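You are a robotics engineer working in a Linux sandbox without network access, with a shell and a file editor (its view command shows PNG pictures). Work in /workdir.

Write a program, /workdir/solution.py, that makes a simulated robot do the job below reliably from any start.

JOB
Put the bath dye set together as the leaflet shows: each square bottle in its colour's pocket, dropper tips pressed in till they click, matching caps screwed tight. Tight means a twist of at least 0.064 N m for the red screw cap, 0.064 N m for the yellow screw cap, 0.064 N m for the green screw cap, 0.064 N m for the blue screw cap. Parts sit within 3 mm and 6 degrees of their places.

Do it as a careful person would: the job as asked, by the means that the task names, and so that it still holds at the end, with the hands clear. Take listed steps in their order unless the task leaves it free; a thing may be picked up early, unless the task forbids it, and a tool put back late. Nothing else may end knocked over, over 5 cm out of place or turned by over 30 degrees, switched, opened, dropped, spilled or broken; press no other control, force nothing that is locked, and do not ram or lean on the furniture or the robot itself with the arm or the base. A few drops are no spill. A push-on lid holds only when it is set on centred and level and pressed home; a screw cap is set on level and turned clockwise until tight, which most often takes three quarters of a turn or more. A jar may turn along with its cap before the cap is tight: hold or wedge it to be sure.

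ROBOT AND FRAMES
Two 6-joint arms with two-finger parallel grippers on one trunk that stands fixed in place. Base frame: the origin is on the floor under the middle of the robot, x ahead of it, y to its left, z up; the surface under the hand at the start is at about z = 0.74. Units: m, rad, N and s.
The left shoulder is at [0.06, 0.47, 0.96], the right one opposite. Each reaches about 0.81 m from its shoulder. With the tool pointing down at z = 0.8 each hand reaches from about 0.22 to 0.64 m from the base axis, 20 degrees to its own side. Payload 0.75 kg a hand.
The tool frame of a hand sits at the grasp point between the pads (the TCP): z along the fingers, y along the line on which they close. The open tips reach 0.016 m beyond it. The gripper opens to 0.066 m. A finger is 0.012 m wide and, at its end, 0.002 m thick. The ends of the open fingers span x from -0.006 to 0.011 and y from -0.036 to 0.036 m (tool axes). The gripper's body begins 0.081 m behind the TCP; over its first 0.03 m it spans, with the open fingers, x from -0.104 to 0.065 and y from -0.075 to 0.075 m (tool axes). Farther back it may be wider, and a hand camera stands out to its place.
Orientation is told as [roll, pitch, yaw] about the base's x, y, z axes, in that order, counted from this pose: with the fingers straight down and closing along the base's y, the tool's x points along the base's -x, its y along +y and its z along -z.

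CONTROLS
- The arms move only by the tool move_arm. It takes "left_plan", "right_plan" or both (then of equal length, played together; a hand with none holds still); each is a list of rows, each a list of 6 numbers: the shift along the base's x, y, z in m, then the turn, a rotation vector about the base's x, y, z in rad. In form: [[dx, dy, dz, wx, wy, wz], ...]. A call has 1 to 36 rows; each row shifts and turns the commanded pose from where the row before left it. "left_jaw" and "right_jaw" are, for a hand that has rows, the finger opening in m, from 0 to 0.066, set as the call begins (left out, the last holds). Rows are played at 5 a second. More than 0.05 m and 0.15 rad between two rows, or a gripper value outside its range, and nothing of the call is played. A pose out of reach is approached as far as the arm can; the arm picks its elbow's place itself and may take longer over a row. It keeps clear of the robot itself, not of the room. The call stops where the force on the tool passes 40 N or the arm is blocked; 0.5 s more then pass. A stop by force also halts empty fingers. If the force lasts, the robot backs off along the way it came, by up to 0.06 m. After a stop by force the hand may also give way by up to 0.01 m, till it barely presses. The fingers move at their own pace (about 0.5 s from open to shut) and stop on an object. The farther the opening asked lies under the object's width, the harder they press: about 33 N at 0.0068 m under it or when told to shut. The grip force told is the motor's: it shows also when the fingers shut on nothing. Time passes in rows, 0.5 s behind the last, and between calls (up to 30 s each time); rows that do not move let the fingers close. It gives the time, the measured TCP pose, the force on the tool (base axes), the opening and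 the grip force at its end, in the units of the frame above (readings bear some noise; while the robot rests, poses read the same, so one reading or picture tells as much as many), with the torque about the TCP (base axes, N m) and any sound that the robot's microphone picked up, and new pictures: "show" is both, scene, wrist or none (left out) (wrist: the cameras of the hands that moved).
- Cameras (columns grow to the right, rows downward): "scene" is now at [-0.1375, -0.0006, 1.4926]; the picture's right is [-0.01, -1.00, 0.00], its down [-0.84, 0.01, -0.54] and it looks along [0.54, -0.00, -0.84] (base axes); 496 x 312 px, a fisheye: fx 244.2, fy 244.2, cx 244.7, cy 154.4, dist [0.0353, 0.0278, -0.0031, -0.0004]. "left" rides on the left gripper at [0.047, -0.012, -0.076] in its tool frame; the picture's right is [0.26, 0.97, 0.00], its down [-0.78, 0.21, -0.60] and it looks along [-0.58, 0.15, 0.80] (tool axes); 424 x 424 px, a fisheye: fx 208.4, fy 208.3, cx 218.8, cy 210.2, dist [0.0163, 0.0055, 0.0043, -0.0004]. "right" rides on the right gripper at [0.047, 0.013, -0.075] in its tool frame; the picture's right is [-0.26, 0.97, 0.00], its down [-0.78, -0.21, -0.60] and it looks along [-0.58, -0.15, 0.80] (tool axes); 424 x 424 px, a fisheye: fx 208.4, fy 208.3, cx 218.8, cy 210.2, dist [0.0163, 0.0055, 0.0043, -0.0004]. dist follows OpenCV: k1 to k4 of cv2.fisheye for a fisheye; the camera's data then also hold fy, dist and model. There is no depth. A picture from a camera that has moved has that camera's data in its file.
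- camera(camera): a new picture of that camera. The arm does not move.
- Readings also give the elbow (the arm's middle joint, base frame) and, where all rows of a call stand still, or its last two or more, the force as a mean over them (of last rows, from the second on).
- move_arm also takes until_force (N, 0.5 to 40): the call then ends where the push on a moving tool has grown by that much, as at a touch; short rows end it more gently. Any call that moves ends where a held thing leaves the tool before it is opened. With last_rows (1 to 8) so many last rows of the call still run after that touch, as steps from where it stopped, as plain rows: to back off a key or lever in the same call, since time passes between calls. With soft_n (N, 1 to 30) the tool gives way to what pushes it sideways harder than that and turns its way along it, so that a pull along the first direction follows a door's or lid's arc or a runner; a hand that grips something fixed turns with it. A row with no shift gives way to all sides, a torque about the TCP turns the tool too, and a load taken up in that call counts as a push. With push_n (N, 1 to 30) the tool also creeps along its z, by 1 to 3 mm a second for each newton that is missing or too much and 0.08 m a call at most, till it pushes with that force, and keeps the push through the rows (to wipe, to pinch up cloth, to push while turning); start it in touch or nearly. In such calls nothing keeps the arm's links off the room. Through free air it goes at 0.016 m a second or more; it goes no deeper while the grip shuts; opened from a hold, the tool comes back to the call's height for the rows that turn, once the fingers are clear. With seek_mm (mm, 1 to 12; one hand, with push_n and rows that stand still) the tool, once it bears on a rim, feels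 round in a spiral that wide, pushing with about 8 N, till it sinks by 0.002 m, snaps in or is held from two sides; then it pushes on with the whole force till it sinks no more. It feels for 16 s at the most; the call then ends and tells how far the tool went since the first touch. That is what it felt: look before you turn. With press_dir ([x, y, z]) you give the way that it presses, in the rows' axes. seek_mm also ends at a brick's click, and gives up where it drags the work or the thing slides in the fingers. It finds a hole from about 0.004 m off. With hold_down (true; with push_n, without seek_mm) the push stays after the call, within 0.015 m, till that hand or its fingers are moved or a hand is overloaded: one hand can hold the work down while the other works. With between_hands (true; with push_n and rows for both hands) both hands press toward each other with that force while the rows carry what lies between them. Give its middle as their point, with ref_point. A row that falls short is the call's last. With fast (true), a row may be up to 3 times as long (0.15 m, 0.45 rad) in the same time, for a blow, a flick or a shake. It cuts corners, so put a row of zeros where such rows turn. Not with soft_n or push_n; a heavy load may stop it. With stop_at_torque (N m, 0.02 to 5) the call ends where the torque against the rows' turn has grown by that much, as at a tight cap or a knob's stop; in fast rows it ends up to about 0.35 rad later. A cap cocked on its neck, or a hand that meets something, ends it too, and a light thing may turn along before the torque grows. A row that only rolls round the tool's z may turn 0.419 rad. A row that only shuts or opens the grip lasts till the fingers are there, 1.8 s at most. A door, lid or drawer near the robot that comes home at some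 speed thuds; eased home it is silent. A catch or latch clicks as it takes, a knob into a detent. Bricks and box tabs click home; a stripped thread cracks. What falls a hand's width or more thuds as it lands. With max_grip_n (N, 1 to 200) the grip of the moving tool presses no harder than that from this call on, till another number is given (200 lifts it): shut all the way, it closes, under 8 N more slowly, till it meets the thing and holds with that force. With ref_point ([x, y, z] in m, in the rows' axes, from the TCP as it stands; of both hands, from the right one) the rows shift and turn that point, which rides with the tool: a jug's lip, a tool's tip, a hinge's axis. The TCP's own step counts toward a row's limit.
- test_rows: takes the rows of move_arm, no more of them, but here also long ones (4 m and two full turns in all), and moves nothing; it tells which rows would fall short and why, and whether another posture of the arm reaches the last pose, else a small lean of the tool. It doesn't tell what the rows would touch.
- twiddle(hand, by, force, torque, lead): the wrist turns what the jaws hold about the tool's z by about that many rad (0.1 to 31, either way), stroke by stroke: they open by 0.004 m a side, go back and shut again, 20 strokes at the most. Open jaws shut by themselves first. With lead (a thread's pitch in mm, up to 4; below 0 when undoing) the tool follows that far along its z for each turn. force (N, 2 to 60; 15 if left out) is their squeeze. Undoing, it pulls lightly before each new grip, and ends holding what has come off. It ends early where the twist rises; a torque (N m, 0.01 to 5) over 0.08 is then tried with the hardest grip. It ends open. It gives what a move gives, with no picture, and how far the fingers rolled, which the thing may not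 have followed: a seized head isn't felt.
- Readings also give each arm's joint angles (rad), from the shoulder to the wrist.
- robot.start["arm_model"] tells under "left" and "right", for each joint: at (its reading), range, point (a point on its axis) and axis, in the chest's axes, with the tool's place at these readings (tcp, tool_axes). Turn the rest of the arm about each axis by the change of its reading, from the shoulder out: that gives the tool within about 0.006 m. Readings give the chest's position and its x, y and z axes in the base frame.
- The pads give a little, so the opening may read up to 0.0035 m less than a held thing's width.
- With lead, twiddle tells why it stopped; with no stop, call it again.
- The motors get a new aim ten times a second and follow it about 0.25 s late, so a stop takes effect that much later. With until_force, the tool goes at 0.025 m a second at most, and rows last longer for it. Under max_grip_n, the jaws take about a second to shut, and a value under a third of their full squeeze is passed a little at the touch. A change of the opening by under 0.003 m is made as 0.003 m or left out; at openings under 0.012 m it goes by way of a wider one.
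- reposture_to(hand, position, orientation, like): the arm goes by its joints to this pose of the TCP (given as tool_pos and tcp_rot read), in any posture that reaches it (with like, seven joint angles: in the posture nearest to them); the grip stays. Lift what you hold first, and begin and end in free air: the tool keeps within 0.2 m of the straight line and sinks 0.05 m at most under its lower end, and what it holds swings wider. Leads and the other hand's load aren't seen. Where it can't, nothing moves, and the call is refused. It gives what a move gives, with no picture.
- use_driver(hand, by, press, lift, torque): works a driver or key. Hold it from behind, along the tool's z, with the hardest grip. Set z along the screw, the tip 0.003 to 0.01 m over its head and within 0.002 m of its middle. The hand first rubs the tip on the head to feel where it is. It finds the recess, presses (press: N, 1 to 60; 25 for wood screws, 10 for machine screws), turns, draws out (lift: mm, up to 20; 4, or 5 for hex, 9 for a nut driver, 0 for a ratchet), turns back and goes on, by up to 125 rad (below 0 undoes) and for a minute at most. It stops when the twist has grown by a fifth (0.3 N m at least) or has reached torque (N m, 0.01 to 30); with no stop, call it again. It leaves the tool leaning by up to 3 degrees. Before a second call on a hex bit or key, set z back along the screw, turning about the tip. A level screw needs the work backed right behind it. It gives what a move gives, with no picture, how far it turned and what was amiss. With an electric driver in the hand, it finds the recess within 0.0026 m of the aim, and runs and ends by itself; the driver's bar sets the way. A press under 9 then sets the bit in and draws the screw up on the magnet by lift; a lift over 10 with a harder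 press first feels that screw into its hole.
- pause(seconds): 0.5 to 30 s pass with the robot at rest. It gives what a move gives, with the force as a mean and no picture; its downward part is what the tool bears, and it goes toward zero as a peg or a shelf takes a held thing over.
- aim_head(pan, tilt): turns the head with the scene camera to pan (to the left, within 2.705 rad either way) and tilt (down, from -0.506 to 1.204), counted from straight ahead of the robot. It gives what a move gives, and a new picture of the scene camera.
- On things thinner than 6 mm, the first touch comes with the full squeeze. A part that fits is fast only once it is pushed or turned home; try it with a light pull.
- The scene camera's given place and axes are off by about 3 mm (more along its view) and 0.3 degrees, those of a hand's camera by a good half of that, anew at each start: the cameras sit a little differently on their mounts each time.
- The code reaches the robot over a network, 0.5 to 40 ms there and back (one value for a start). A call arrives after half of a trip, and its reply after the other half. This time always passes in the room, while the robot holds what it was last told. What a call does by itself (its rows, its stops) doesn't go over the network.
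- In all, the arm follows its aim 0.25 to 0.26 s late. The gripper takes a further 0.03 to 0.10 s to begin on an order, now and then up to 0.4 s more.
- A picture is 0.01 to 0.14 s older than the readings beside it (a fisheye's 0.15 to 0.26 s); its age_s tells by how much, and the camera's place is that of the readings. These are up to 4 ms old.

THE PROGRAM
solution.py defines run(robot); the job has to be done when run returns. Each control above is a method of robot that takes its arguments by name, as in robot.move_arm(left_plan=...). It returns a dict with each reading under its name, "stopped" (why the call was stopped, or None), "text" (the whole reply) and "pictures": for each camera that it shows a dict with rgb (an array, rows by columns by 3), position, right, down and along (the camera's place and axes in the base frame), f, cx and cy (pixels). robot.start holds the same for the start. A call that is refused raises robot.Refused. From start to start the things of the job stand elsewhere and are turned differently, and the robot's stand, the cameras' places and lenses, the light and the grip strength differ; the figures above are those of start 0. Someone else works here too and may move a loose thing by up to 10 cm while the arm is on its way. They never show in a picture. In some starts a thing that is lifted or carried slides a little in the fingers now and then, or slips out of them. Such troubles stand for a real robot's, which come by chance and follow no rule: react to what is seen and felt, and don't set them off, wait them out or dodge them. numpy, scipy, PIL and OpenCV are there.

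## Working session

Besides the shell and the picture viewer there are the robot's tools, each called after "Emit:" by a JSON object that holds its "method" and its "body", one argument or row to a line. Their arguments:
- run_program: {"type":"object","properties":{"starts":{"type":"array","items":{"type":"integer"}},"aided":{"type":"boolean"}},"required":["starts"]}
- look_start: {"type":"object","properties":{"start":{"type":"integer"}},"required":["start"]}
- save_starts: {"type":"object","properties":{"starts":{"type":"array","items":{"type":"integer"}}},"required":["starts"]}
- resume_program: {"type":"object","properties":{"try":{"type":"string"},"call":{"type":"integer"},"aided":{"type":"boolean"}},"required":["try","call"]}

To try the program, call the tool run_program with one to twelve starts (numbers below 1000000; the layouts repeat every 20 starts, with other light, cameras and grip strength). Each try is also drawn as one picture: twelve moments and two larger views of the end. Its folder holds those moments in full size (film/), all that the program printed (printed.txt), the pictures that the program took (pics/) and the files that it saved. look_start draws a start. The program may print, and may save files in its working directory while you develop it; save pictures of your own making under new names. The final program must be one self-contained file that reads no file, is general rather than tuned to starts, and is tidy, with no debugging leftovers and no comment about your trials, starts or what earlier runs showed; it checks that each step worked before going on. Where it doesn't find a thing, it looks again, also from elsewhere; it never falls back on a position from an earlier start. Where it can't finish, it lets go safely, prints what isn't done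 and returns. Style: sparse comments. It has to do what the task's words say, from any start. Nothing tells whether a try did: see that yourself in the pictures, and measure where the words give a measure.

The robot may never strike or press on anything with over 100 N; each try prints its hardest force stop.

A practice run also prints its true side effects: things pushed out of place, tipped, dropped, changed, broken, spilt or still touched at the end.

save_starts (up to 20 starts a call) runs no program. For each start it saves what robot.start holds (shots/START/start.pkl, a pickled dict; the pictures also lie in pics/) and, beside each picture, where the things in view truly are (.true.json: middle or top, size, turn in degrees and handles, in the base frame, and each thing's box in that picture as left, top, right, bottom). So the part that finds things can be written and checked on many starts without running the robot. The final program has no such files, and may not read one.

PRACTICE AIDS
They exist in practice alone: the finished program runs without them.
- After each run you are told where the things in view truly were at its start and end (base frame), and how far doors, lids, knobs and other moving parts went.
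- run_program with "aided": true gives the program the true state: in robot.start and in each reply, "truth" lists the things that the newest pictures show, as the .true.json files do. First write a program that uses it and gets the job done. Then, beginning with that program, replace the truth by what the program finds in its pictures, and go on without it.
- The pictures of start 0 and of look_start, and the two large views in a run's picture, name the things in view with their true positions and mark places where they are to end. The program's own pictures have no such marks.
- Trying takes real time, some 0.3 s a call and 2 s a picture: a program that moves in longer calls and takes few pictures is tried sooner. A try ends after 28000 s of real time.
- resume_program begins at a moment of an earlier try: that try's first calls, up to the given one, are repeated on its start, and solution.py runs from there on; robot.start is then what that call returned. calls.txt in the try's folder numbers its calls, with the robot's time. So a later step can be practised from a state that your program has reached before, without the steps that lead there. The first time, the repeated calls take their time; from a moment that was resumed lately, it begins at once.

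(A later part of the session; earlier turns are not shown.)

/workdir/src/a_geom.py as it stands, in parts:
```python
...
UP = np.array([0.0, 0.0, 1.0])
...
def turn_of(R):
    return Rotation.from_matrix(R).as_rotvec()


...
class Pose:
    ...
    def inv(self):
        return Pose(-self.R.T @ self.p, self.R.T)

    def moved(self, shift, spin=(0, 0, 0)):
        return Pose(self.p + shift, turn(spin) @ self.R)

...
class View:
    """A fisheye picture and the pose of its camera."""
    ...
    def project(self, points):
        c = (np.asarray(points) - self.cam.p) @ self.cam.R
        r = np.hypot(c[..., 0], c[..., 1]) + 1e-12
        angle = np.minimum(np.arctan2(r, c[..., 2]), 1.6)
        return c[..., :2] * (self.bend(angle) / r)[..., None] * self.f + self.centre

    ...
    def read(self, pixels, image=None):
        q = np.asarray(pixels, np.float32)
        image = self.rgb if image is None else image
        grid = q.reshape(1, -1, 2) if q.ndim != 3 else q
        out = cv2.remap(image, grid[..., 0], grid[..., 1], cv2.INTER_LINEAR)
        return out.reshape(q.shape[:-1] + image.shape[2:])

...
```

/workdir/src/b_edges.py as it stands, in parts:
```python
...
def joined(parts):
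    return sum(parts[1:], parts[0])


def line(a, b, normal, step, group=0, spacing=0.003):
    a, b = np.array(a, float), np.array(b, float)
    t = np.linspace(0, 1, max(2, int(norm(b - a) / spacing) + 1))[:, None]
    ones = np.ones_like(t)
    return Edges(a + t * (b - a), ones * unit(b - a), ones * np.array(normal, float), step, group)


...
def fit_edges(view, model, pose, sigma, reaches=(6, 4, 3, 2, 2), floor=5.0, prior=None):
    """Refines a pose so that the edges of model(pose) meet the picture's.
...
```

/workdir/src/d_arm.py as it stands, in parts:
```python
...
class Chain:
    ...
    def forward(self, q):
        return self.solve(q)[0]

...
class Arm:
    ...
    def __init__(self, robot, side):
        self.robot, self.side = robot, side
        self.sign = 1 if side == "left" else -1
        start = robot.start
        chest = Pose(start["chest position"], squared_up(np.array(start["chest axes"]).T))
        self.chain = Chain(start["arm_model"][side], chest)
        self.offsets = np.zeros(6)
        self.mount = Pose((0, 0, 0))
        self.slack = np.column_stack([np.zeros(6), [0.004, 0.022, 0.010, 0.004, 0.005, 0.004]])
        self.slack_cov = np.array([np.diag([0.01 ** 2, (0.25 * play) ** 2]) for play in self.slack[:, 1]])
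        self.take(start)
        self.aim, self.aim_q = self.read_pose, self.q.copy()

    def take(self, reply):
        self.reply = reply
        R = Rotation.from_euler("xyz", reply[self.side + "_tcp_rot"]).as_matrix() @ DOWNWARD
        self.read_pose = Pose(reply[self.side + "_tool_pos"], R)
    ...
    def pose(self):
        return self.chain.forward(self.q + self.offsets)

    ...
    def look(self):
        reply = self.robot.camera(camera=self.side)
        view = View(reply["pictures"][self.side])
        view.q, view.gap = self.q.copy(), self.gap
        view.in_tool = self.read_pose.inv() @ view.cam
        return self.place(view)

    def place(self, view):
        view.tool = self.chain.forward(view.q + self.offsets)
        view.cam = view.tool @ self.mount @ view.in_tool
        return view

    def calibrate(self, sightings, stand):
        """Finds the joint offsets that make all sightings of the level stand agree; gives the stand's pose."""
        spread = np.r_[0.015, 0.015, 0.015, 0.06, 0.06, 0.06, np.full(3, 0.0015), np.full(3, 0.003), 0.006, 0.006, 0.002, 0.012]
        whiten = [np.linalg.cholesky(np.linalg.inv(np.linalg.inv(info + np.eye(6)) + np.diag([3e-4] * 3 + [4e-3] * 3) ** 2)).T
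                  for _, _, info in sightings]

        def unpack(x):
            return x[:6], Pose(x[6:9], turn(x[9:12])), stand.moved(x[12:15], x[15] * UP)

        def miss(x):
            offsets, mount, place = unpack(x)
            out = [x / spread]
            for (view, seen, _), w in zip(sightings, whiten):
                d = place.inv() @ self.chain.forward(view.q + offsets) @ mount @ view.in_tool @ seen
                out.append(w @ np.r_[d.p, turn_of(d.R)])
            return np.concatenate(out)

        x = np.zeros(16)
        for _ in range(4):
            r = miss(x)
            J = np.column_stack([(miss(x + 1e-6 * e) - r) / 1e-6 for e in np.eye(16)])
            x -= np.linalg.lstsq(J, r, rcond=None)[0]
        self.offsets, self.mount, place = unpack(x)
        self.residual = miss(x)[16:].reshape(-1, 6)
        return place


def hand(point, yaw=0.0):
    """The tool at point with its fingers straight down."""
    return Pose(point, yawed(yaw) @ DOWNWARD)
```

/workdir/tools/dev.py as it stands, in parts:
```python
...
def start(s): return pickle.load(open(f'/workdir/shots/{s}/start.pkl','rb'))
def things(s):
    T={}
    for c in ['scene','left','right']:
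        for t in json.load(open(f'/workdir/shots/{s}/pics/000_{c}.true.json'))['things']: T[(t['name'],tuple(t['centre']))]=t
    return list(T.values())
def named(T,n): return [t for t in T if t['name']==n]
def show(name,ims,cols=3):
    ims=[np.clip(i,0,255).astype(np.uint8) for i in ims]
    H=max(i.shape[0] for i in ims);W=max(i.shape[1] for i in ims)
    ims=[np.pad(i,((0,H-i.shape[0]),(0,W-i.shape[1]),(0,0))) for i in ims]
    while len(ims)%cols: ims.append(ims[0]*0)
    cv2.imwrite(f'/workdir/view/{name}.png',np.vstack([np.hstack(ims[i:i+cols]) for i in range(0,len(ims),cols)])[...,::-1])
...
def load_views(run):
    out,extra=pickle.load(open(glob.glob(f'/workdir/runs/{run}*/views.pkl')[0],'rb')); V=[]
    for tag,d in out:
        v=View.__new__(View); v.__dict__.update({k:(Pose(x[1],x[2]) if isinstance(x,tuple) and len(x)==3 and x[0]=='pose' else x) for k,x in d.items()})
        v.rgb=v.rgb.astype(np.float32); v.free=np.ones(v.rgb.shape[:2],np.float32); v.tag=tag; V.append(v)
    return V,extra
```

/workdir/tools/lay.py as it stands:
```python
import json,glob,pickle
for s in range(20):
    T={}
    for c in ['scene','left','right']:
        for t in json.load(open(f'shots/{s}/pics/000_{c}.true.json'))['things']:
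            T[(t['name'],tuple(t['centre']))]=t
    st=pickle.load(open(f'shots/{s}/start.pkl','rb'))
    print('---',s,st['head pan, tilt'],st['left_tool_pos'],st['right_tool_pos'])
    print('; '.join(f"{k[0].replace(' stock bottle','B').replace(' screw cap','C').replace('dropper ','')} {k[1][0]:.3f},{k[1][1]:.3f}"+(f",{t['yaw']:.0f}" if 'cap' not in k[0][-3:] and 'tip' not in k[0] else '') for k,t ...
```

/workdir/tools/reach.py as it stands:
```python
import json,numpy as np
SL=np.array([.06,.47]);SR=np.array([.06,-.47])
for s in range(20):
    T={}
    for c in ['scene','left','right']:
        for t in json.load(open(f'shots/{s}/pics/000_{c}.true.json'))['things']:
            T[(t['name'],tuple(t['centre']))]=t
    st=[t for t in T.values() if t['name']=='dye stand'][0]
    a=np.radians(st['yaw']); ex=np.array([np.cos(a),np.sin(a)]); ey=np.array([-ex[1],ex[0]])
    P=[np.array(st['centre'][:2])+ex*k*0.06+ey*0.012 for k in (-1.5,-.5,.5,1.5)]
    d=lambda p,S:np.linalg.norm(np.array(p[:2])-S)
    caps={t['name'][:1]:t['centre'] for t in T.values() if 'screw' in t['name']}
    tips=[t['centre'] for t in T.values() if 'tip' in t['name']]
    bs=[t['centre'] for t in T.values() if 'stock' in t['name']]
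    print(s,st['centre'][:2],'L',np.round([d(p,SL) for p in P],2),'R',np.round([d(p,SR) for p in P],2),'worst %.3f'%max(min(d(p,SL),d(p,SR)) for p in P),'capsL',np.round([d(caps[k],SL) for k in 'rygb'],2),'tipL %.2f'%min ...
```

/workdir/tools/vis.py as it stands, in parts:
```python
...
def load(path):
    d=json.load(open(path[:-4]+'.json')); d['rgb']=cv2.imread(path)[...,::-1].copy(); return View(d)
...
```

View /workdir/view/f.png

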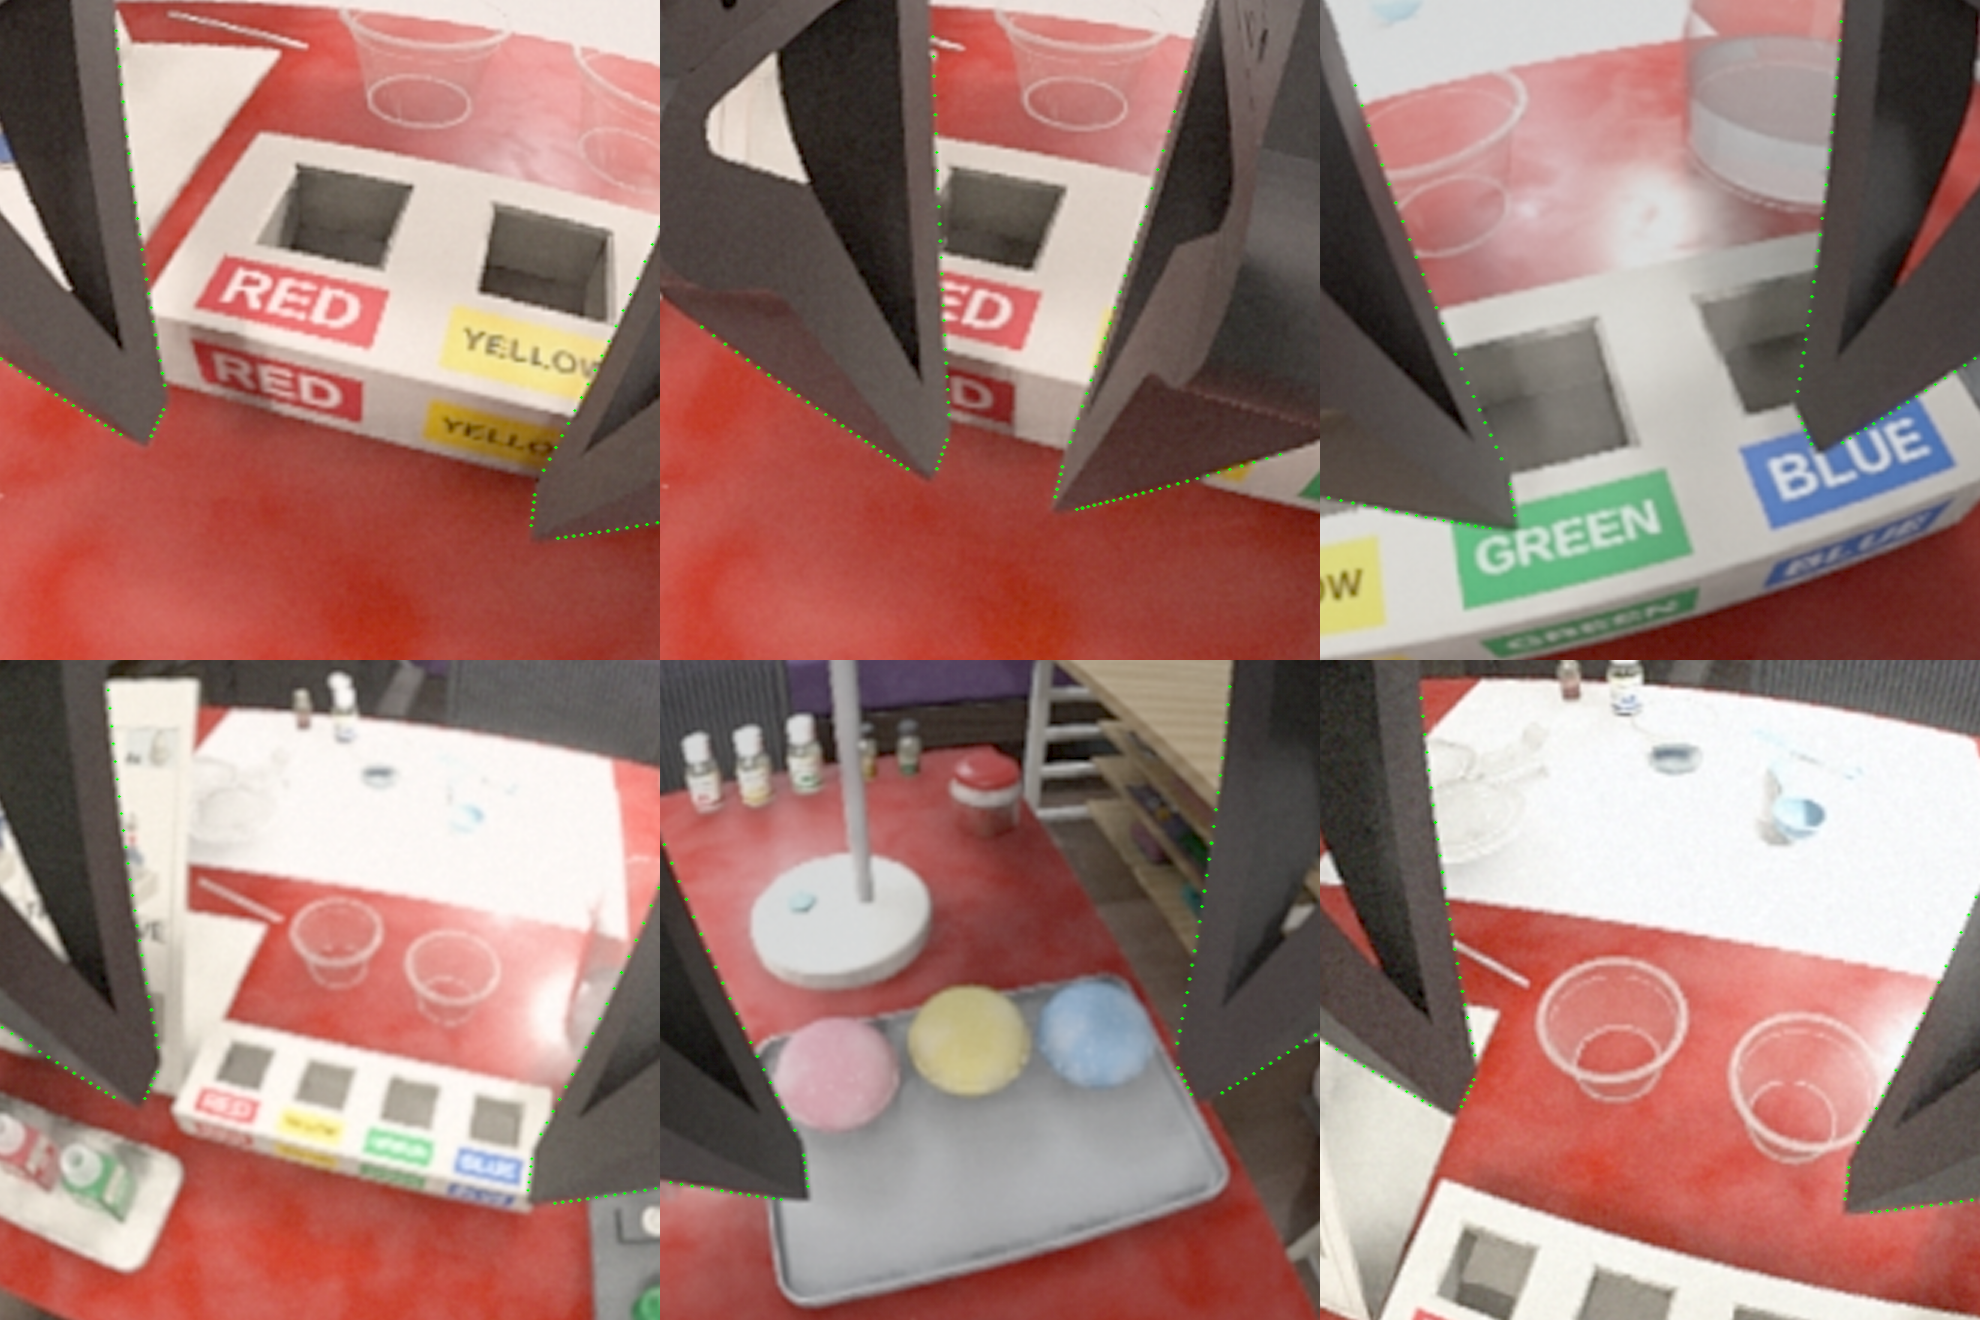

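```bash
cd /workdir && python3 tools/reach.py; python3 tools/lay.py | head -60; python3 -c "
import pickle
s=pickle.load(open('shots/0/start.pkl','rb'))
print({k:v for k,v in s['pictures']['left'].items() if k!='rgb'}); print(s['arm_model']['left']); print(s['text'])"
```

```text
0 [0.378, 0.127] L [0.41 0.45 0.5  0.55] R [0.76 0.71 0.66 0.61] worst 0.546 capsL [0.62 0.74 0.57 0.68] tipL 0.59 capR 0.30 0.47 botL 0.22 0.26
1 [0.435, 0.13] L [0.46 0.5  0.54 0.58] R [0.79 0.74 0.69 0.64] worst 0.579 capsL [0.69 0.8  0.63 0.75] tipL 0.65 capR 0.36 0.51 botL 0.27 0.32
2 [0.337, -0.031] L [0.5  0.55 0.6  0.66] R [0.6  0.55 0.5  0.45] worst 0.551 capsL [0.81 0.93 0.75 0.87] tipL 0.77 capR 0.26 0.38 botL 0.21 0.34
3 [0.397, 0.025] L [0.49 0.54 0.59 0.64] R [0.68 0.63 0.58 0.54] worst 0.583 capsL [0.79 0.9  0.73 0.85] tipL 0.76 capR 0.31 0.44 botL 0.25 0.34
4 [0.371, 0.123] L [0.42 0.45 0.5  0.54] R [0.76 0.7  0.65 0.59] worst 0.540 capsL [0.67 0.78 0.62 0.72] tipL 0.66 capR 0.29 0.47 botL 0.21 0.24
5 [0.467, 0.019] L [0.56 0.6  0.64 0.68] R [0.72 0.67 0.62 0.57] worst 0.620 capsL [0.78 0.89 0.72 0.83] tipL 0.75 capR 0.31 0.45 botL 0.32 0.40
6 [0.44, 0.071] L [0.5  0.54 0.58 0.63] R [0.74 0.69 0.64 0.6 ] worst 0.595 capsL [0.76 0.86 0.71 0.81] tipL 0.76 capR 0.35 0.51 botL 0.29 0.36
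7 [0.331, -0.03] L [0.5  0.55 0.6  0.65] R [0.6  0.55 0.5  0.45] worst 0.549 capsL [0.82 0.94 0.77 0.88] tipL 0.79 capR 0.21 0.34 botL 0.17 0.32
8 [0.329, 0.126] L [0.38 0.42 0.47 0.52] R [0.74 0.69 0.63 0.58] worst 0.518 capsL [0.65 0.76 0.59 0.7 ] tipL 0.62 capR 0.26 0.44 botL 0.16 0.22
9 [0.334, 0.168] L [0.47 0.42 0.38 0.34] R [0.61 0.66 0.72 0.77] worst 0.473 capsL [0.63 0.75 0.58 0.69] tipL 0.61 capR 0.31 0.49 botL 0.23 0.26
10 [0.322, 0.069] L [0.41 0.46 0.51 0.56] R [0.69 0.63 0.58 0.53] worst 0.527 capsL [0.68 0.8  0.62 0.74] tipL 0.64 capR 0.25 0.41 botL 0.16 0.23
11 [0.332, 0.166] L [0.35 0.39 0.44 0.49] R [0.78 0.72 0.67 0.62] worst 0.486 capsL [0.63 0.74 0.57 0.68] tipL 0.60 capR 0.31 0.48 botL 0.18 0.23
12 [0.477, 0.076] L [0.52 0.56 0.6  0.65] R [0.77 0.72 0.67 0.63] worst 0.627 capsL [0.72 0.83 0.66 0.77] tipL 0.70 capR 0.34 0.50 botL 0.29 0.38
13 [0.512, 0.023] L [0.59 0.62 0.67 0.71] R [0.75 0.7  0.66 0.61] worst 0.655 capsL [0.81 0.92 0.76 0.86] tipL 0.80 capR 0.40 0.54 botL 0.38 0.44
14 [0.435, 0.13] L [0.46 0.5  0.54 0.58] R [0.79 0.74 0.69 0.64] worst 0.579 capsL [0.69 0.81 0.64 0.75] tipL 0.67 capR 0.31 0.47 botL 0.25 0.30
15 [0.435, 0.03] L [0.52 0.56 0.61 0.66] R [0.71 0.66 0.61 0.56] worst 0.609 capsL [0.78 0.89 0.72 0.83] tipL 0.75 capR 0.33 0.46 botL 0.27 0.32
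16 [0.467, 0.021] L [0.56 0.6  0.64 0.68] R [0.72 0.67 0.62 0.57] worst 0.620 capsL [0.79 0.88 0.75 0.84] tipL 0.80 capR 0.33 0.50 botL 0.30 0.40
17 [0.48, 0.026] L [0.57 0.6  0.64 0.68] R [0.73 0.68 0.63 0.59] worst 0.632 capsL [0.79 0.91 0.74 0.85] tipL 0.76 capR 0.32 0.44 botL 0.33 0.39
18 [0.385, 0.13] L [0.42 0.46 0.5  0.55] R [0.77 0.71 0.66 0.61] worst 0.546 capsL [0.64 0.75 0.58 0.69] tipL 0.62 capR 0.32 0.50 botL 0.24 0.26
19 [0.477, 0.078] L [0.53 0.56 0.6  0.64] R [0.77 0.72 0.67 0.63] worst 0.625 capsL [0.76 0.85 0.72 0.81] tipL 0.77 capR 0.34 0.51 botL 0.33 0.36
--- 0 [-0.009, 1.002] [0.3103, 0.1713, 1.0664] [0.2668, -0.1133, 1.0739]
blueC 0.252,-0.184; blueB 0.278,0.500,-84; cap tray 0.279,-0.153,-88; tip 0.311,-0.068; tip 0.313,-0.124; tip 0.315,-0.180; tip 0.318,-0.236; dye stand 0.378,0.127,-88; greenC 0.247,-0.064; greenB 0.297,0.369,-78; measuring jug 0.515,-0.075,-90; redC 0.250,-0.124; redB 0.288,0.435,-79; spare cup 0.515,0.090,-90; yellowC 0.255,-0.244; yellowB 0.269,0.565,-87
--- 1 [0.56, 0.817] [0.2759, 0.091, 1.0819] [0.3224, -0.1467, 1.0594]
bath bomb 0.620,-0.250,-90; blueC 0.356,-0.215; blueB 0.328,0.419,-94; cap tray 0.378,-0.180,-80; tip 0.398,-0.091; tip 0.408,-0.146; tip 0.418,-0.202; tip 0.428,-0.257; dye stand 0.435,0.130,-90; greenC 0.335,-0.097; greenB 0.324,0.287,-88; measuring jug 0.565,-0.075,-90; redC 0.345,-0.156; redB 0.326,0.353,-89; yellowC 0.367,-0.274; yellowB 0.330,0.485,-97
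--- 2 [-0.133, 0.763] [0.3538, 0.0075, 0.9603] [0.4063, -0.4336, 0.9843]
blueC 0.306,-0.361; blueB 0.253,0.323,-92; cap tray 0.331,-0.329,-85; tip 0.358,-0.242; tip 0.363,-0.298; tip 0.368,-0.354; tip 0.373,-0.409; dye stand 0.337,-0.031,-89; greenC 0.295,-0.242; greenB 0.252,0.191,-86; redC 0.300,-0.301; redB 0.252,0.257,-87; spare cup 0.515,-0.060,-90; spare cup 0.530,0.040,-90; yellowC 0.311,-0.421; yellowB 0.253,0.389,-95
--- 3 [0.098, 0.852] [0.352, 0.0391, 1.0146] [0.4294, -0.3682, 1.0382]
bath bomb 0.620,-0.350,-90; blueC 0.357,-0.324; blueB 0.304,0.361,-91; cap tray 0.382,-0.292,-86; tip 0.410,-0.205; tip 0.415,-0.261; tip 0.419,-0.317; tip 0.424,-0.373; dye stand 0.397,0.025,-87; greenC 0.347,-0.204; greenB 0.306,0.229,-85; measuring jug 0.565,-0.175,-90; redC 0.352,-0.264; redB 0.305,0.295,-86; yellowC 0.361,-0.383; yellowB 0.303,0.427,-94
--- 4 [0.435, 1.091] [0.395, 0.1371, 0.9621] [0.3246, -0.1415, 1.0306]
blueC 0.288,-0.217; blueB 0.276,0.494,-103; tip 0.342,-0.281; tip 0.351,-0.225; tip 0.359,-0.170; tip 0.368,-0.115; dye stand 0.371,0.123,-94; greenC 0.307,-0.099; greenB 0.251,0.364,-97; measuring jug 0.515,-0.075,-90; redC 0.298,-0.158; redB 0.263,0.429,-98; spare cup 0.515,0.090,-90; spare cup 0.530,0.190,-90; yellowC 0.278,-0.276; yellowB 0.288,0.559,-106
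--- 5 [0.417, 1.124] [0.3473, 0.0654, 0.9609] [0.4185, -0.328, 1.0712]
blueC 0.357,-0.308; blueB 0.382,0.366,-92; bottle tray 0.382,0.333,-90; cap tray 0.385,-0.277,-90; tip 0.419,-0.193; tip 0.420,-0.305; tip 0.420,-0.249; tip 0.421,-0.361; dye stand 0.467,0.019,-93; greenC 0.356,-0.188; greenB 0.382,0.234,-86; redC 0.357,-0.248; redB 0.382,0.300,-87; spare cup 0.615,-0.010,-90; yellowC 0.358,-0.368; yellowB 0.382,0.432,-95
--- 6 [-0.176, 0.55] [0.3433, 0.0864, 0.9972] [0.4424, -0.3175, 1.0051]
blueC 0.387,-0.271; blueB 0.360,0.411,-87; cap tray 0.420,-0.247,-100; tip 0.439,-0.335; tip 0.449,-0.280; tip 0.459,-0.225; tip 0.469,-0.170; drying tray 0.632,-0.375,-90; dye stand 0.440,0.071,-92; greenC 0.408,-0.153; greenB 0.370,0.279,-81; measuring jug 0.615,-0.125,-90; redC 0.397,-0.212; redB 0.365,0.345,-82; yellowC 0.376,-0.330; yellowB 0.354,0.476,-90
--- 7 [0.145, 1.168] [0.3535, -0.0168, 0.9605] [0.381, -0.4572, 1.0236]
blueC 0.271,-0.387; blueB 0.220,0.327,-90; tip 0.333,-0.441; tip 0.334,-0.385; tip 0.334,-0.329; tip 0.334,-0.273; dye stand 0.331,-0.030,-94; greenC 0.271,-0.267; greenB 0.225,0.195,-84; measuring jug 0.465,-0.225,-90; redC 0.271,-0.327; redB 0.222,0.261,-85; spare cup 0.465,-0.060,-90; spare cup 0.480,0.040,-90; yellowC 0.270,-0.447; yellowB 0.217,0.393,-93
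--- 8 [0.421, 1.122] [0.272, 0.0998, 1.0702] [0.3325, -0.122, 1.0442]
bath bomb 0.520,-0.250,-90; blueC 0.230,-0.213; blueB 0.221,0.464,-84; cap tray 0.259,-0.183,-91; tip 0.291,-0.268; tip 0.293,-0.212; tip 0.294,-0.156; tip 0.296,-0.100; dye stand 0.329,0.126,-88; greenC 0.233,-0.093; greenB 0.238,0.333,-78; measuring jug 0.465,-0.075,-90; redC 0.231,-0.153; redB 0.229,0.398,-79; yellowC 0.228,-0.273; yellowB 0.212,0.529,-87
--- 9 [0.651, 1.201] [0.367, 0.2008, 1.0435] [0.279, -0.0798, 1.0658]
blueC 0.275,-0.184; blueB 0.290,0.537,-89; cap tray 0.303,-0.154,-90; tip 0.338,-0.238; tip 0.338,-0.182; tip 0.338,-0.126; tip 0.338,-0.070; dye stand 0.334,0.168,91; greenC 0.275,-0.064; greenB 0.296,0.405,-83; redC 0.275,-0.124; redB 0.293,0.471,-84; spare cup 0.515,0.140,-90; spare cup 0.530,0.240,-90; yellowC 0.275,-0.244; yellowB 0.287,0.603,-92
--- 10 [0.539, 1.201] [0.2837, 0.0629, 1.0902] [0.3953, -0.255, 1.0446]
bath bomb 0.520,-0.300,-90; blueC 0.239,-0.251; blueB 0.220,0.451,-88; cap tray 0.264,-0.218,-84; tip 0.289,-0.130; tip 0.295,-0.186; tip 0.302,-0.242; tip 0.308,-0.297; dye stand 0.322,0.069,-89; greenC 0.226,-0.131; greenB 0.228,0.319,-82; measuring jug 0.465,-0.125,-90; redC 0.232,-0.191; redB 0.224,0.385,-83; yellowC 0.246,-0.310; yellowB 0.215,0.517,-91
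--- 11 [0.353, 0.88] [0.391, 0.2473, 0.997] [0.3494, -0.0564, 0.962]
blueC 0.266,-0.183; blueB 0.239,0.549,-92; cap tray 0.292,-0.151,-86; tip 0.321,-0.065; tip 0.325,-0.121; tip 0.329,-0.177; tip 0.332,-0.233; dye stand 0.332,0.166,-89; greenC 0.258,-0.063; greenB 0.239,0.417,-86; measuring jug 0.465,-0.025,-90; redC 0.262,-0.123; redB 0.239,0.483,-87; spare cup 0.480,0.240,-90; yellowC 0.270,-0.243; yellowB 0.239,0.615,-95
--- 12 [0.101, 0.904] [0.342, 0.0936, 1.0354] [0.3597, -0.2126, 1.0273]
blueC 0.355,-0.244; blueB 0.365,0.408,-83; cap tray 0.384,-0.214,-91; tip 0.418,-0.298; tip 0.418,-0.242; tip 0.419,-0.186; tip 0.420,-0.130; dye stand 0.477,0.076,-89; greenC 0.357,-0.124; greenB 0.386,0.278,-77; measuring jug 0.615,-0.125,-90; redC 0.356,-0.184; redB 0.376,0.343,-78; spare cup 0.615,0.040,-90; yellowC 0.355,-0.304; yellowB 0.354,0.473,-86
--- 13 [0.19, 0.96] [0.3418, 0.0922, 0.9897] [0.3592, -0.2147, 1.0304]
blueC 0.450,-0.302; blueB 0.441,0.392,-88; bottle tray 0.443,0.359,-86; cap tray 0.479,-0.273,-93; tip 0.510,-0.359; tip 0.513,-0.303; tip 0.516,-0.247; tip 0.518,-0.191; dye stand 0.512,0.023,-90; greenC 0.456,-0.182; greenB 0.450,0.260,-82; measuring jug 0.665,-0.175,-90; redC 0.453,-0.242; redB 0.445,0.326,-83; yellowC 0.447,-0.362; yellowB 0.436,0.458,-91
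--- 14 [-0.065, 0.902] [0.3334, 0.1198, 1.0261] [0.3324, -0.1199, 1.0099]
blueC 0.317,-0.234; blueB 0.309,0.458,-85; cap tray 0.345,-0.205,-92; tip 0.378,-0.290; tip 0.380,-0.234; tip 0.381,-0.178; tip 0.383,-0.122; dye stand 0.435,0.130,-90; greenC 0.320,-0.114; greenB 0.324,0.327,-79; measuring jug 0.565,-0.075,-90; redC 0.318,-0.174; redB 0.316,0.393,-80; spare cup 0.565,0.090,-90; yellowC 0.315,-0.294; yellowB 0.301,0.524,-88
--- 15 [0.202, 1.012] [0.352, 0.0341, 0.961] [0.3439, -0.2386, 1.0442]
blueC 0.364,-0.306; blueB 0.320,0.386,-100; cap tray 0.390,-0.274,-86; tip 0.419,-0.187; tip 0.423,-0.243; tip 0.427,-0.299; tip 0.431,-0.355; dye stand 0.435,0.030,-90; greenC 0.355,-0.186; greenB 0.301,0.256,-94; redC 0.360,-0.246; redB 0.311,0.321,-95; spare cup 0.565,-0.010,-90; spare cup 0.580,0.090,-90; yellowC 0.369,-0.365; yellowB 0.330,0.452,-103
--- 16 [0.07, 0.909] [0.3518, 0.0363, 0.9609] [0.4266, -0.3717, 1.0472]
blueC 0.387,-0.300; blueB 0.362,0.347,-86; cap tray 0.423,-0.280,-108; tip 0.430,-0.371; tip 0.448,-0.317; tip 0.465,-0.264; tip 0.483,-0.211; dye stand 0.467,0.021,-96; greenC 0.425,-0.186; greenB 0.375,0.216,-80; redC 0.406,-0.243; redB 0.369,0.282,-81; spare cup 0.615,-0.010,-90; spare cup 0.630,0.090,-90; yellowC 0.368,-0.357; yellowB 0.355,0.413,-89
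--- 17 [0.279, 0.869] [0.3483, 0.0607, 0.9824] [0.4605, -0.3822, 1.0121]
bath bomb 0.670,-0.350,-90; blueC 0.364,-0.326; blueB 0.390,0.388,-93; cap tray 0.388,-0.293,-82; tip 0.411,-0.205; tip 0.419,-0.260; tip 0.426,-0.316; tip 0.433,-0.371; drying tray 0.632,-0.425,-90; dye stand 0.480,0.026,-96; greenC 0.348,-0.207; greenB 0.388,0.256,-87; redC 0.356,-0.267; redB 0.389,0.322,-88; yellowC 0.372,-0.386; yellowB 0.390,0.454,-96
--- 18 [0.229, 0.613] [0.3236, 0.1453, 1.0148] [0.3255, -0.1399, 1.0246]
blueC 0.291,-0.180; blueB 0.297,0.471,-98; cap tray 0.322,-0.153,-95; tip 0.349,-0.240; tip 0.354,-0.184; tip 0.359,-0.128; tip 0.364,-0.072; dye stand 0.385,0.130,-90; greenC 0.302,-0.061; greenB 0.284,0.340,-92; measuring jug 0.515,-0.075,-90; redC 0.297,-0.120; redB 0.291,0.405,-93; spare cup 0.515,0.090,-90; yellowC 0.286,-0.240; yellowB 0.304,0.537,-101
--- 19 [0.014, 1.183] [0.3392, 0.1031, 1.0382] [0.3144, -0.1631, 1.0577]
blueC 0.388,-0.268; blueB 0.384,0.405,-100; cap tray 0.423,-0.246,-106; tip 0.435,-0.336; tip 0.450,-0.282; tip 0.465,-0.228; tip 0.480,-0.175; dye stand 0.477,0.078,-92; greenC 0.420,-0.152; greenB 0.365,0.274,-94; measuring jug 0.615,-0.125,-90; redC 0.404,-0.210; redB 0.375,0.339,-95; spare cup 0.615,0.040,-90; yellowC 0.372,-0.325; yellowB 0.394,0.470,-103
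{'position': array([0.2639, 0.1581, 1.1426]), 'right': array([-0.2562,  0.9665,  0.0101]), 'down': array([0.7801, 0.2006, 0.5927]), 'along': array([ 0.5709,  0.1598, -0.8053]), 'f': 208.4, 'cx': 218.8, 'cy': 210.2, 'fy': 208.3, 'dist': array([ 0.0163,  0.0055,  0.0043, -0.0004]), 'model': 'fisheye', 'age_s': 0.183}
{'at': [0.87319, 0.11153, 0.0, 1.4097, -0.00017, 1.63293, 0.87127], 'range': [[-3.05433, 3.05433], [-1.81514, 1.22173], [0.0, 0.0], [0.03491, 3.10669], [-3.05433, 3.05433], [-1.8326, 2.19911], [-3.05433, 3.05433]], 'point': [[0.06, 0.47, -0.048], [0.06, 0.47, 0.0], [0.06, 0.47, 0.0], [0.1195, 0.399, 0.2915], [0.2478, 0.246, 0.3014], [0.3119, 0.1694, 0.3064], [0.3111, 0.1704, 0.2016]], 'axis': [[0.0, 0.0, -1.0], [0.7664, 0.6424, 0.0], [0.0, 0.0, 0.0], [0.7664, 0.6424, 0.0], [-0.6416, 0.7655, -0.0495], [0.7664, 0.6424, 0.0001], [0.008, -0.0098, 0.9999]], 'slides': [False, False, False, False, False, False, False], 'tcp': [0.3104, 0.1714, 0.1066], 'tool_axes': [[-1.0, 0.0011, 0.0073], [0.0012, 1.0, 0.0098], [-0.0073, 0.0098, -0.9999]]}
time_s: 0.0
left_tool_pos: [0.3103, 0.1713, 1.0664]
left_tcp_rot: [0.01, 0.007, -0.001]
left_force: [0.6, -0.2, 0.7]
left_moment: [0.03, 0.0, 0.02]
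left_finger_gap: 0.0659
left_grasp_force: 0.0
left_joint angles: [0.873, 0.112, 0.0, 1.41, 0.0, 1.634, 0.871]
left_elbow: [0.1189, 0.3991, 1.2521]
right_tool_pos: [0.2668, -0.1133, 1.0739]
right_tcp_rot: [-0.009, 0.003, 0.002]
right_force: [0.0, -1.1, 1.1]
right_moment: [-0.03, 0.03, 0.06]
right_finger_gap: 0.0659
right_grasp_force: 0.1
right_joint angles: [1.045, 0.192, 0.0, 1.276, 0.0, 1.682, 1.044]
right_elbow: [0.1181, -0.3701, 1.243]
chest position: [0.0001, -0.0, 0.9599]
chest axes: [[1.0, 0.0, 0.0], [0.0, 1.0, 0.0], [0.0, 0.0, 1.0]]
head pan, tilt: [-0.009, 1.002]
```

```bash
cd /workdir && ls runs/003_start0/film runs/006_start2/film; grep -l leaflet shots/*/pics/*.true.json | head -40; python3 - <<'E'
exec(open('/workdir/tools/dev.py').read())
for s in range(20):
    T=things(s)
    st=named(T,'dye stand')[0]
    print(s,st['centre'],[ (t['name'],t['centre'],t['size'],t['yaw']) for t in T if 'leaf' in t['name']], [t['centre'][:2] for t in T if t['name']=='green stock bottle'])
E
```

```text
runs/003_start0/film:
00_0s.png
01_0s.png
02_6s.png
03_6s.png
04_11s.png
05_11s.png
06_17s.png
07_17s.png
08_20s.png
09_20s.png
10_20s.png
11_20s.png

runs/006_start2/film:
00_0s.png
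01_16s.png
02_33s.png
03_44s.png
04_60s.png
05_78s.png
06_96s.png
07_117s.png
08_138s.png
09_154s.png
10_182s.png
11_206s.png
0 [0.378, 0.127, 0.757] [] [[0.297, 0.369]]
1 [0.435, 0.13, 0.757] [] [[0.324, 0.287]]
2 [0.337, -0.031, 0.757] [] [[0.252, 0.191]]
3 [0.397, 0.025, 0.757] [] [[0.306, 0.229]]
4 [0.371, 0.123, 0.757] [] [[0.251, 0.364]]
5 [0.467, 0.019, 0.757] [] [[0.382, 0.234]]
6 [0.44, 0.071, 0.757] [] [[0.37, 0.279]]
7 [0.331, -0.03, 0.757] [] [[0.225, 0.195]]
8 [0.329, 0.126, 0.757] [] [[0.238, 0.333]]
9 [0.334, 0.168, 0.757] [] [[0.296, 0.405]]
10 [0.322, 0.069, 0.757] [] [[0.228, 0.319]]
11 [0.332, 0.166, 0.757] [] [[0.239, 0.417]]
12 [0.477, 0.076, 0.757] [] [[0.386, 0.278]]
13 [0.512, 0.023, 0.757] [] [[0.45, 0.26]]
14 [0.435, 0.13, 0.757] [] [[0.324, 0.327]]
15 [0.435, 0.03, 0.757] [] [[0.301, 0.256]]
16 [0.467, 0.021, 0.757] [] [[0.375, 0.216]]
17 [0.48, 0.026, 0.757] [] [[0.388, 0.256]]
18 [0.385, 0.13, 0.757] [] [[0.284, 0.34]]
19 [0.477, 0.078, 0.757] [] [[0.365, 0.274]]
```

View /workdir/runs/003_start0/film.png

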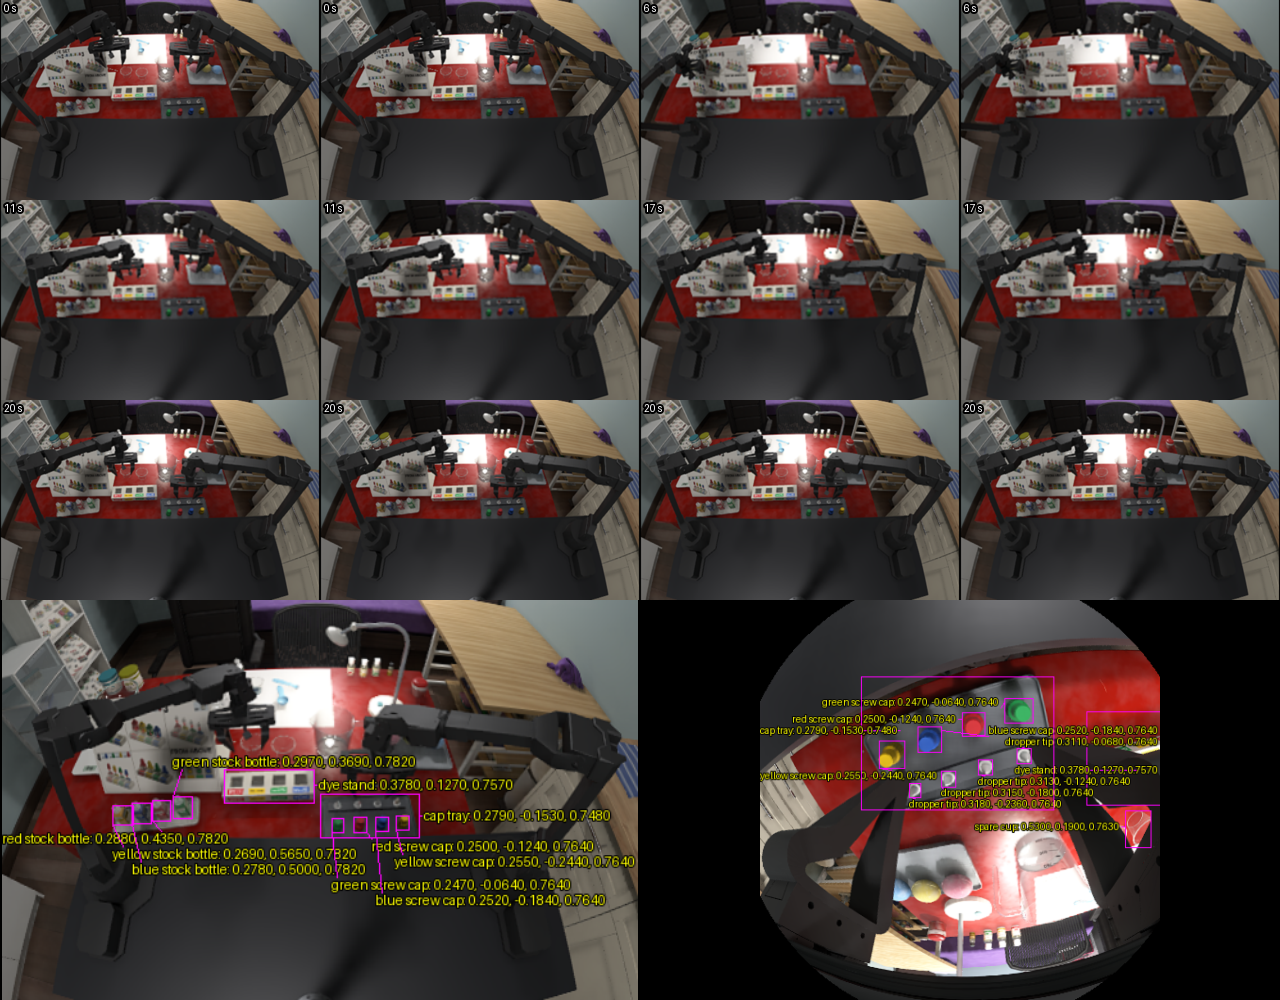

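```bash
cd /workdir && cat > src/c_fingers.py <<'E'


FINGER_END = 0.016
FINGER_SECTIONS = np.array([  # z, x from, x to, y from, y to, in mm from the middle of the pad's plane
    [17, -2.5, 9.5, -0.7, 3.2], [-35, -21, 19.5, 3.5, 25], [-43, -23, 26, 4, 29], [-56, -29, 29, 2, 29], [-74, -29, 24, 2, 26]])


def finger_edges(gap):
    """The outlines of both fingers, in the tool's frame."""
    parts = []
    for side in (-1, 1):
        for a, b, normal in (((-2.6, 0.33, 12.7), (-22.6, 5.8, -43.4), (0, -1, 0)),
                             ((0.4, 0.0, 16.0), (6.2, 0.0, 16.0), (0, -1, 0)),
                             ((9.0, 3.76, 12.5), (17.1, 20.7, -27.5), (1, 0.3, 0))):
            a, b = (np.array([a, b]) / 1000 + [0, gap / 2, 0]) * [1, side, 1]
            parts.append(line(a, b, np.array(normal) * [1, side, 1], (0.7, 0.15, 0.15), spacing=0.002))
    return joined(parts)


def past_fingers(view):
    """A mask of the pixels that show the room rather than the gripper or the lens's dark rim."""
    rows, cols = np.indices(view.rgb.shape[:2])
    free = ((np.hypot(cols - view.centre[0], rows - view.centre[1]) < 1.06 * view.f[0]) & (rows < 0.86 * len(rows))).astype(np.uint8)
    levels = np.linspace(FINGER_SECTIONS[0, 0], FINGER_SECTIONS[-1, 0], 19)
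    x0, x1, y0, y1 = [np.interp(-levels, -FINGER_SECTIONS[:, 0], c) for c in FINGER_SECTIONS[:, 1:].T]
    for side in (-1, 1):
        rings = np.stack([np.stack([x0 + t * (x1 - x0), side * (y + 500 * view.gap), levels], -1)
                          for t in (0, 0.33, 0.67, 1) for y in (y0, y1)], 1) / 1000
        pixels = np.round(view.project(view.tool(rings))).astype(np.int32)
        for pair in zip(pixels, pixels[1:]):
            cv2.fillConvexPoly(free, cv2.convexHull(np.concatenate(pair)), 0)
    return cv2.erode(free, np.ones((3, 3), np.uint8)).astype(np.float32)
E
python3 - <<'E'
import re
s=open('/workdir/src/d_arm.py').read()
s=s.replace('''        self.mount = Pose((0, 0, 0))
''','')
s=s.replace('''        self.aim, self.aim_q = self.read_pose, self.q.copy()

    def take''','''        self.aim, self.aim_q = self.read_pose, self.q.copy()
        self.mount = self.read_pose.inv() @ View(start["pictures"][side]).cam
        self.mount_info = np.diag(1 / np.array([0.0015, 0.0012, 0.002, 0.003, 0.003, 0.003]) ** 2)

    def take''')
s=s.replace('''        view.in_tool = self.read_pose.inv() @ view.cam
        return self.place(view)
''','''        self.place(view)
        view.free = past_fingers(view)
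        return view
''')
s=s.replace("view.cam = view.tool @ self.mount @ view.in_tool","view.cam = view.tool @ self.mount")
i=s.index('    def calibrate'); j=s.index('def hand(')
s=s[:i]+'''    def fit_mount(self, view):
        """Refines the camera's place on the gripper from the outlines of the open fingers."""
        view.free, free = np.ones_like(view.free), view.free
        edges = finger_edges(view.gap)
        fit = fit_edges(view, lambda _: edges, view.tool, [0.003] * 3 + [0.002] * 3, (8, 6, 4, 3, 2, 2))
        if fit.share > 0.5:
            self.mount = fit.pose.inv() @ view.cam
        self.place(view)
        view.free = past_fingers(view)
        return fit

    def calibrate(self, sightings, stand, spread=(0.006, 0.006, 0.002, 0.012)):
        """Finds the joint offsets that make all sightings of the level stand agree; gives the stand's pose."""
        spread = np.r_[0.015, 0.015, 0.015, 0.06, 0.06, 0.06, spread]
        whiten = [np.linalg.cholesky(np.linalg.inv(np.linalg.inv(info + np.eye(6)) + np.diag([3e-4] * 3 + [4e-3] * 3) ** 2)).T
                  for _, _, info in sightings]

        def unpack(x):
            return x[:6], stand.moved(x[6:9], x[9] * UP)

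        def miss(x):
            offsets, place = unpack(x)
            out = [x / spread]
            for (view, seen, _), w in zip(sightings, whiten):
                d = place.inv() @ self.chain.forward(view.q + offsets) @ self.mount @ seen
                out.append(w @ np.r_[d.p, turn_of(d.R)])
            return np.concatenate(out)

        x = np.zeros(10)
        for _ in range(4):
            r = miss(x)
            J = np.column_stack([(miss(x + 1e-6 * e) - r) / 1e-6 for e in np.eye(10)])
            x -= np.linalg.lstsq(J, r, rcond=None)[0]
        self.offsets, place = unpack(x)
        self.residual = miss(x)[10:].reshape(-1, 6)
        return place


'''+s[j:]
open('/workdir/src/d_arm.py','w').write(s)
E
cat > tools/t6.py <<'E'
exec(open('/workdir/tools/dev.py').read())
V,_=load_views('006')
F=[v for v in V if v.tag=='finger']
ims=[]
for v in (F[0],F[2],F[4],F[6],F[9],F[11]):
    v.cam=v.in_tool; v.tool=Pose((0,0,0)); e=finger_edges(v.gap)
    f=fit_edges(v,lambda _:e,v.tool,[0.003]*3+[0.002]*3,(8,6,4,3,2,2)); print(f.pose.p*1e3,f.hits,f.seen)
    v.tool=f.pose; m=past_fingers(v); im=255*(v.rgb/255)**.6; im[...,1]+=60*(1-m); ims.append(cv2.resize(im,None,fx=1.4,fy=1.4))
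show('f',ims)
E
python3 tools/t6.py
```

```text
[-1.47 -1.41  0.85] 98 112
[-1.44 -1.3   0.54] 98 112
[-0.77 -1.42 -0.96] 93 112
[-0.39 -0.56 -0.4 ] 103 112
[-0.2  -0.5  -1.33] 92 112
[-1.11 -0.75 -0.58] 42 112
```

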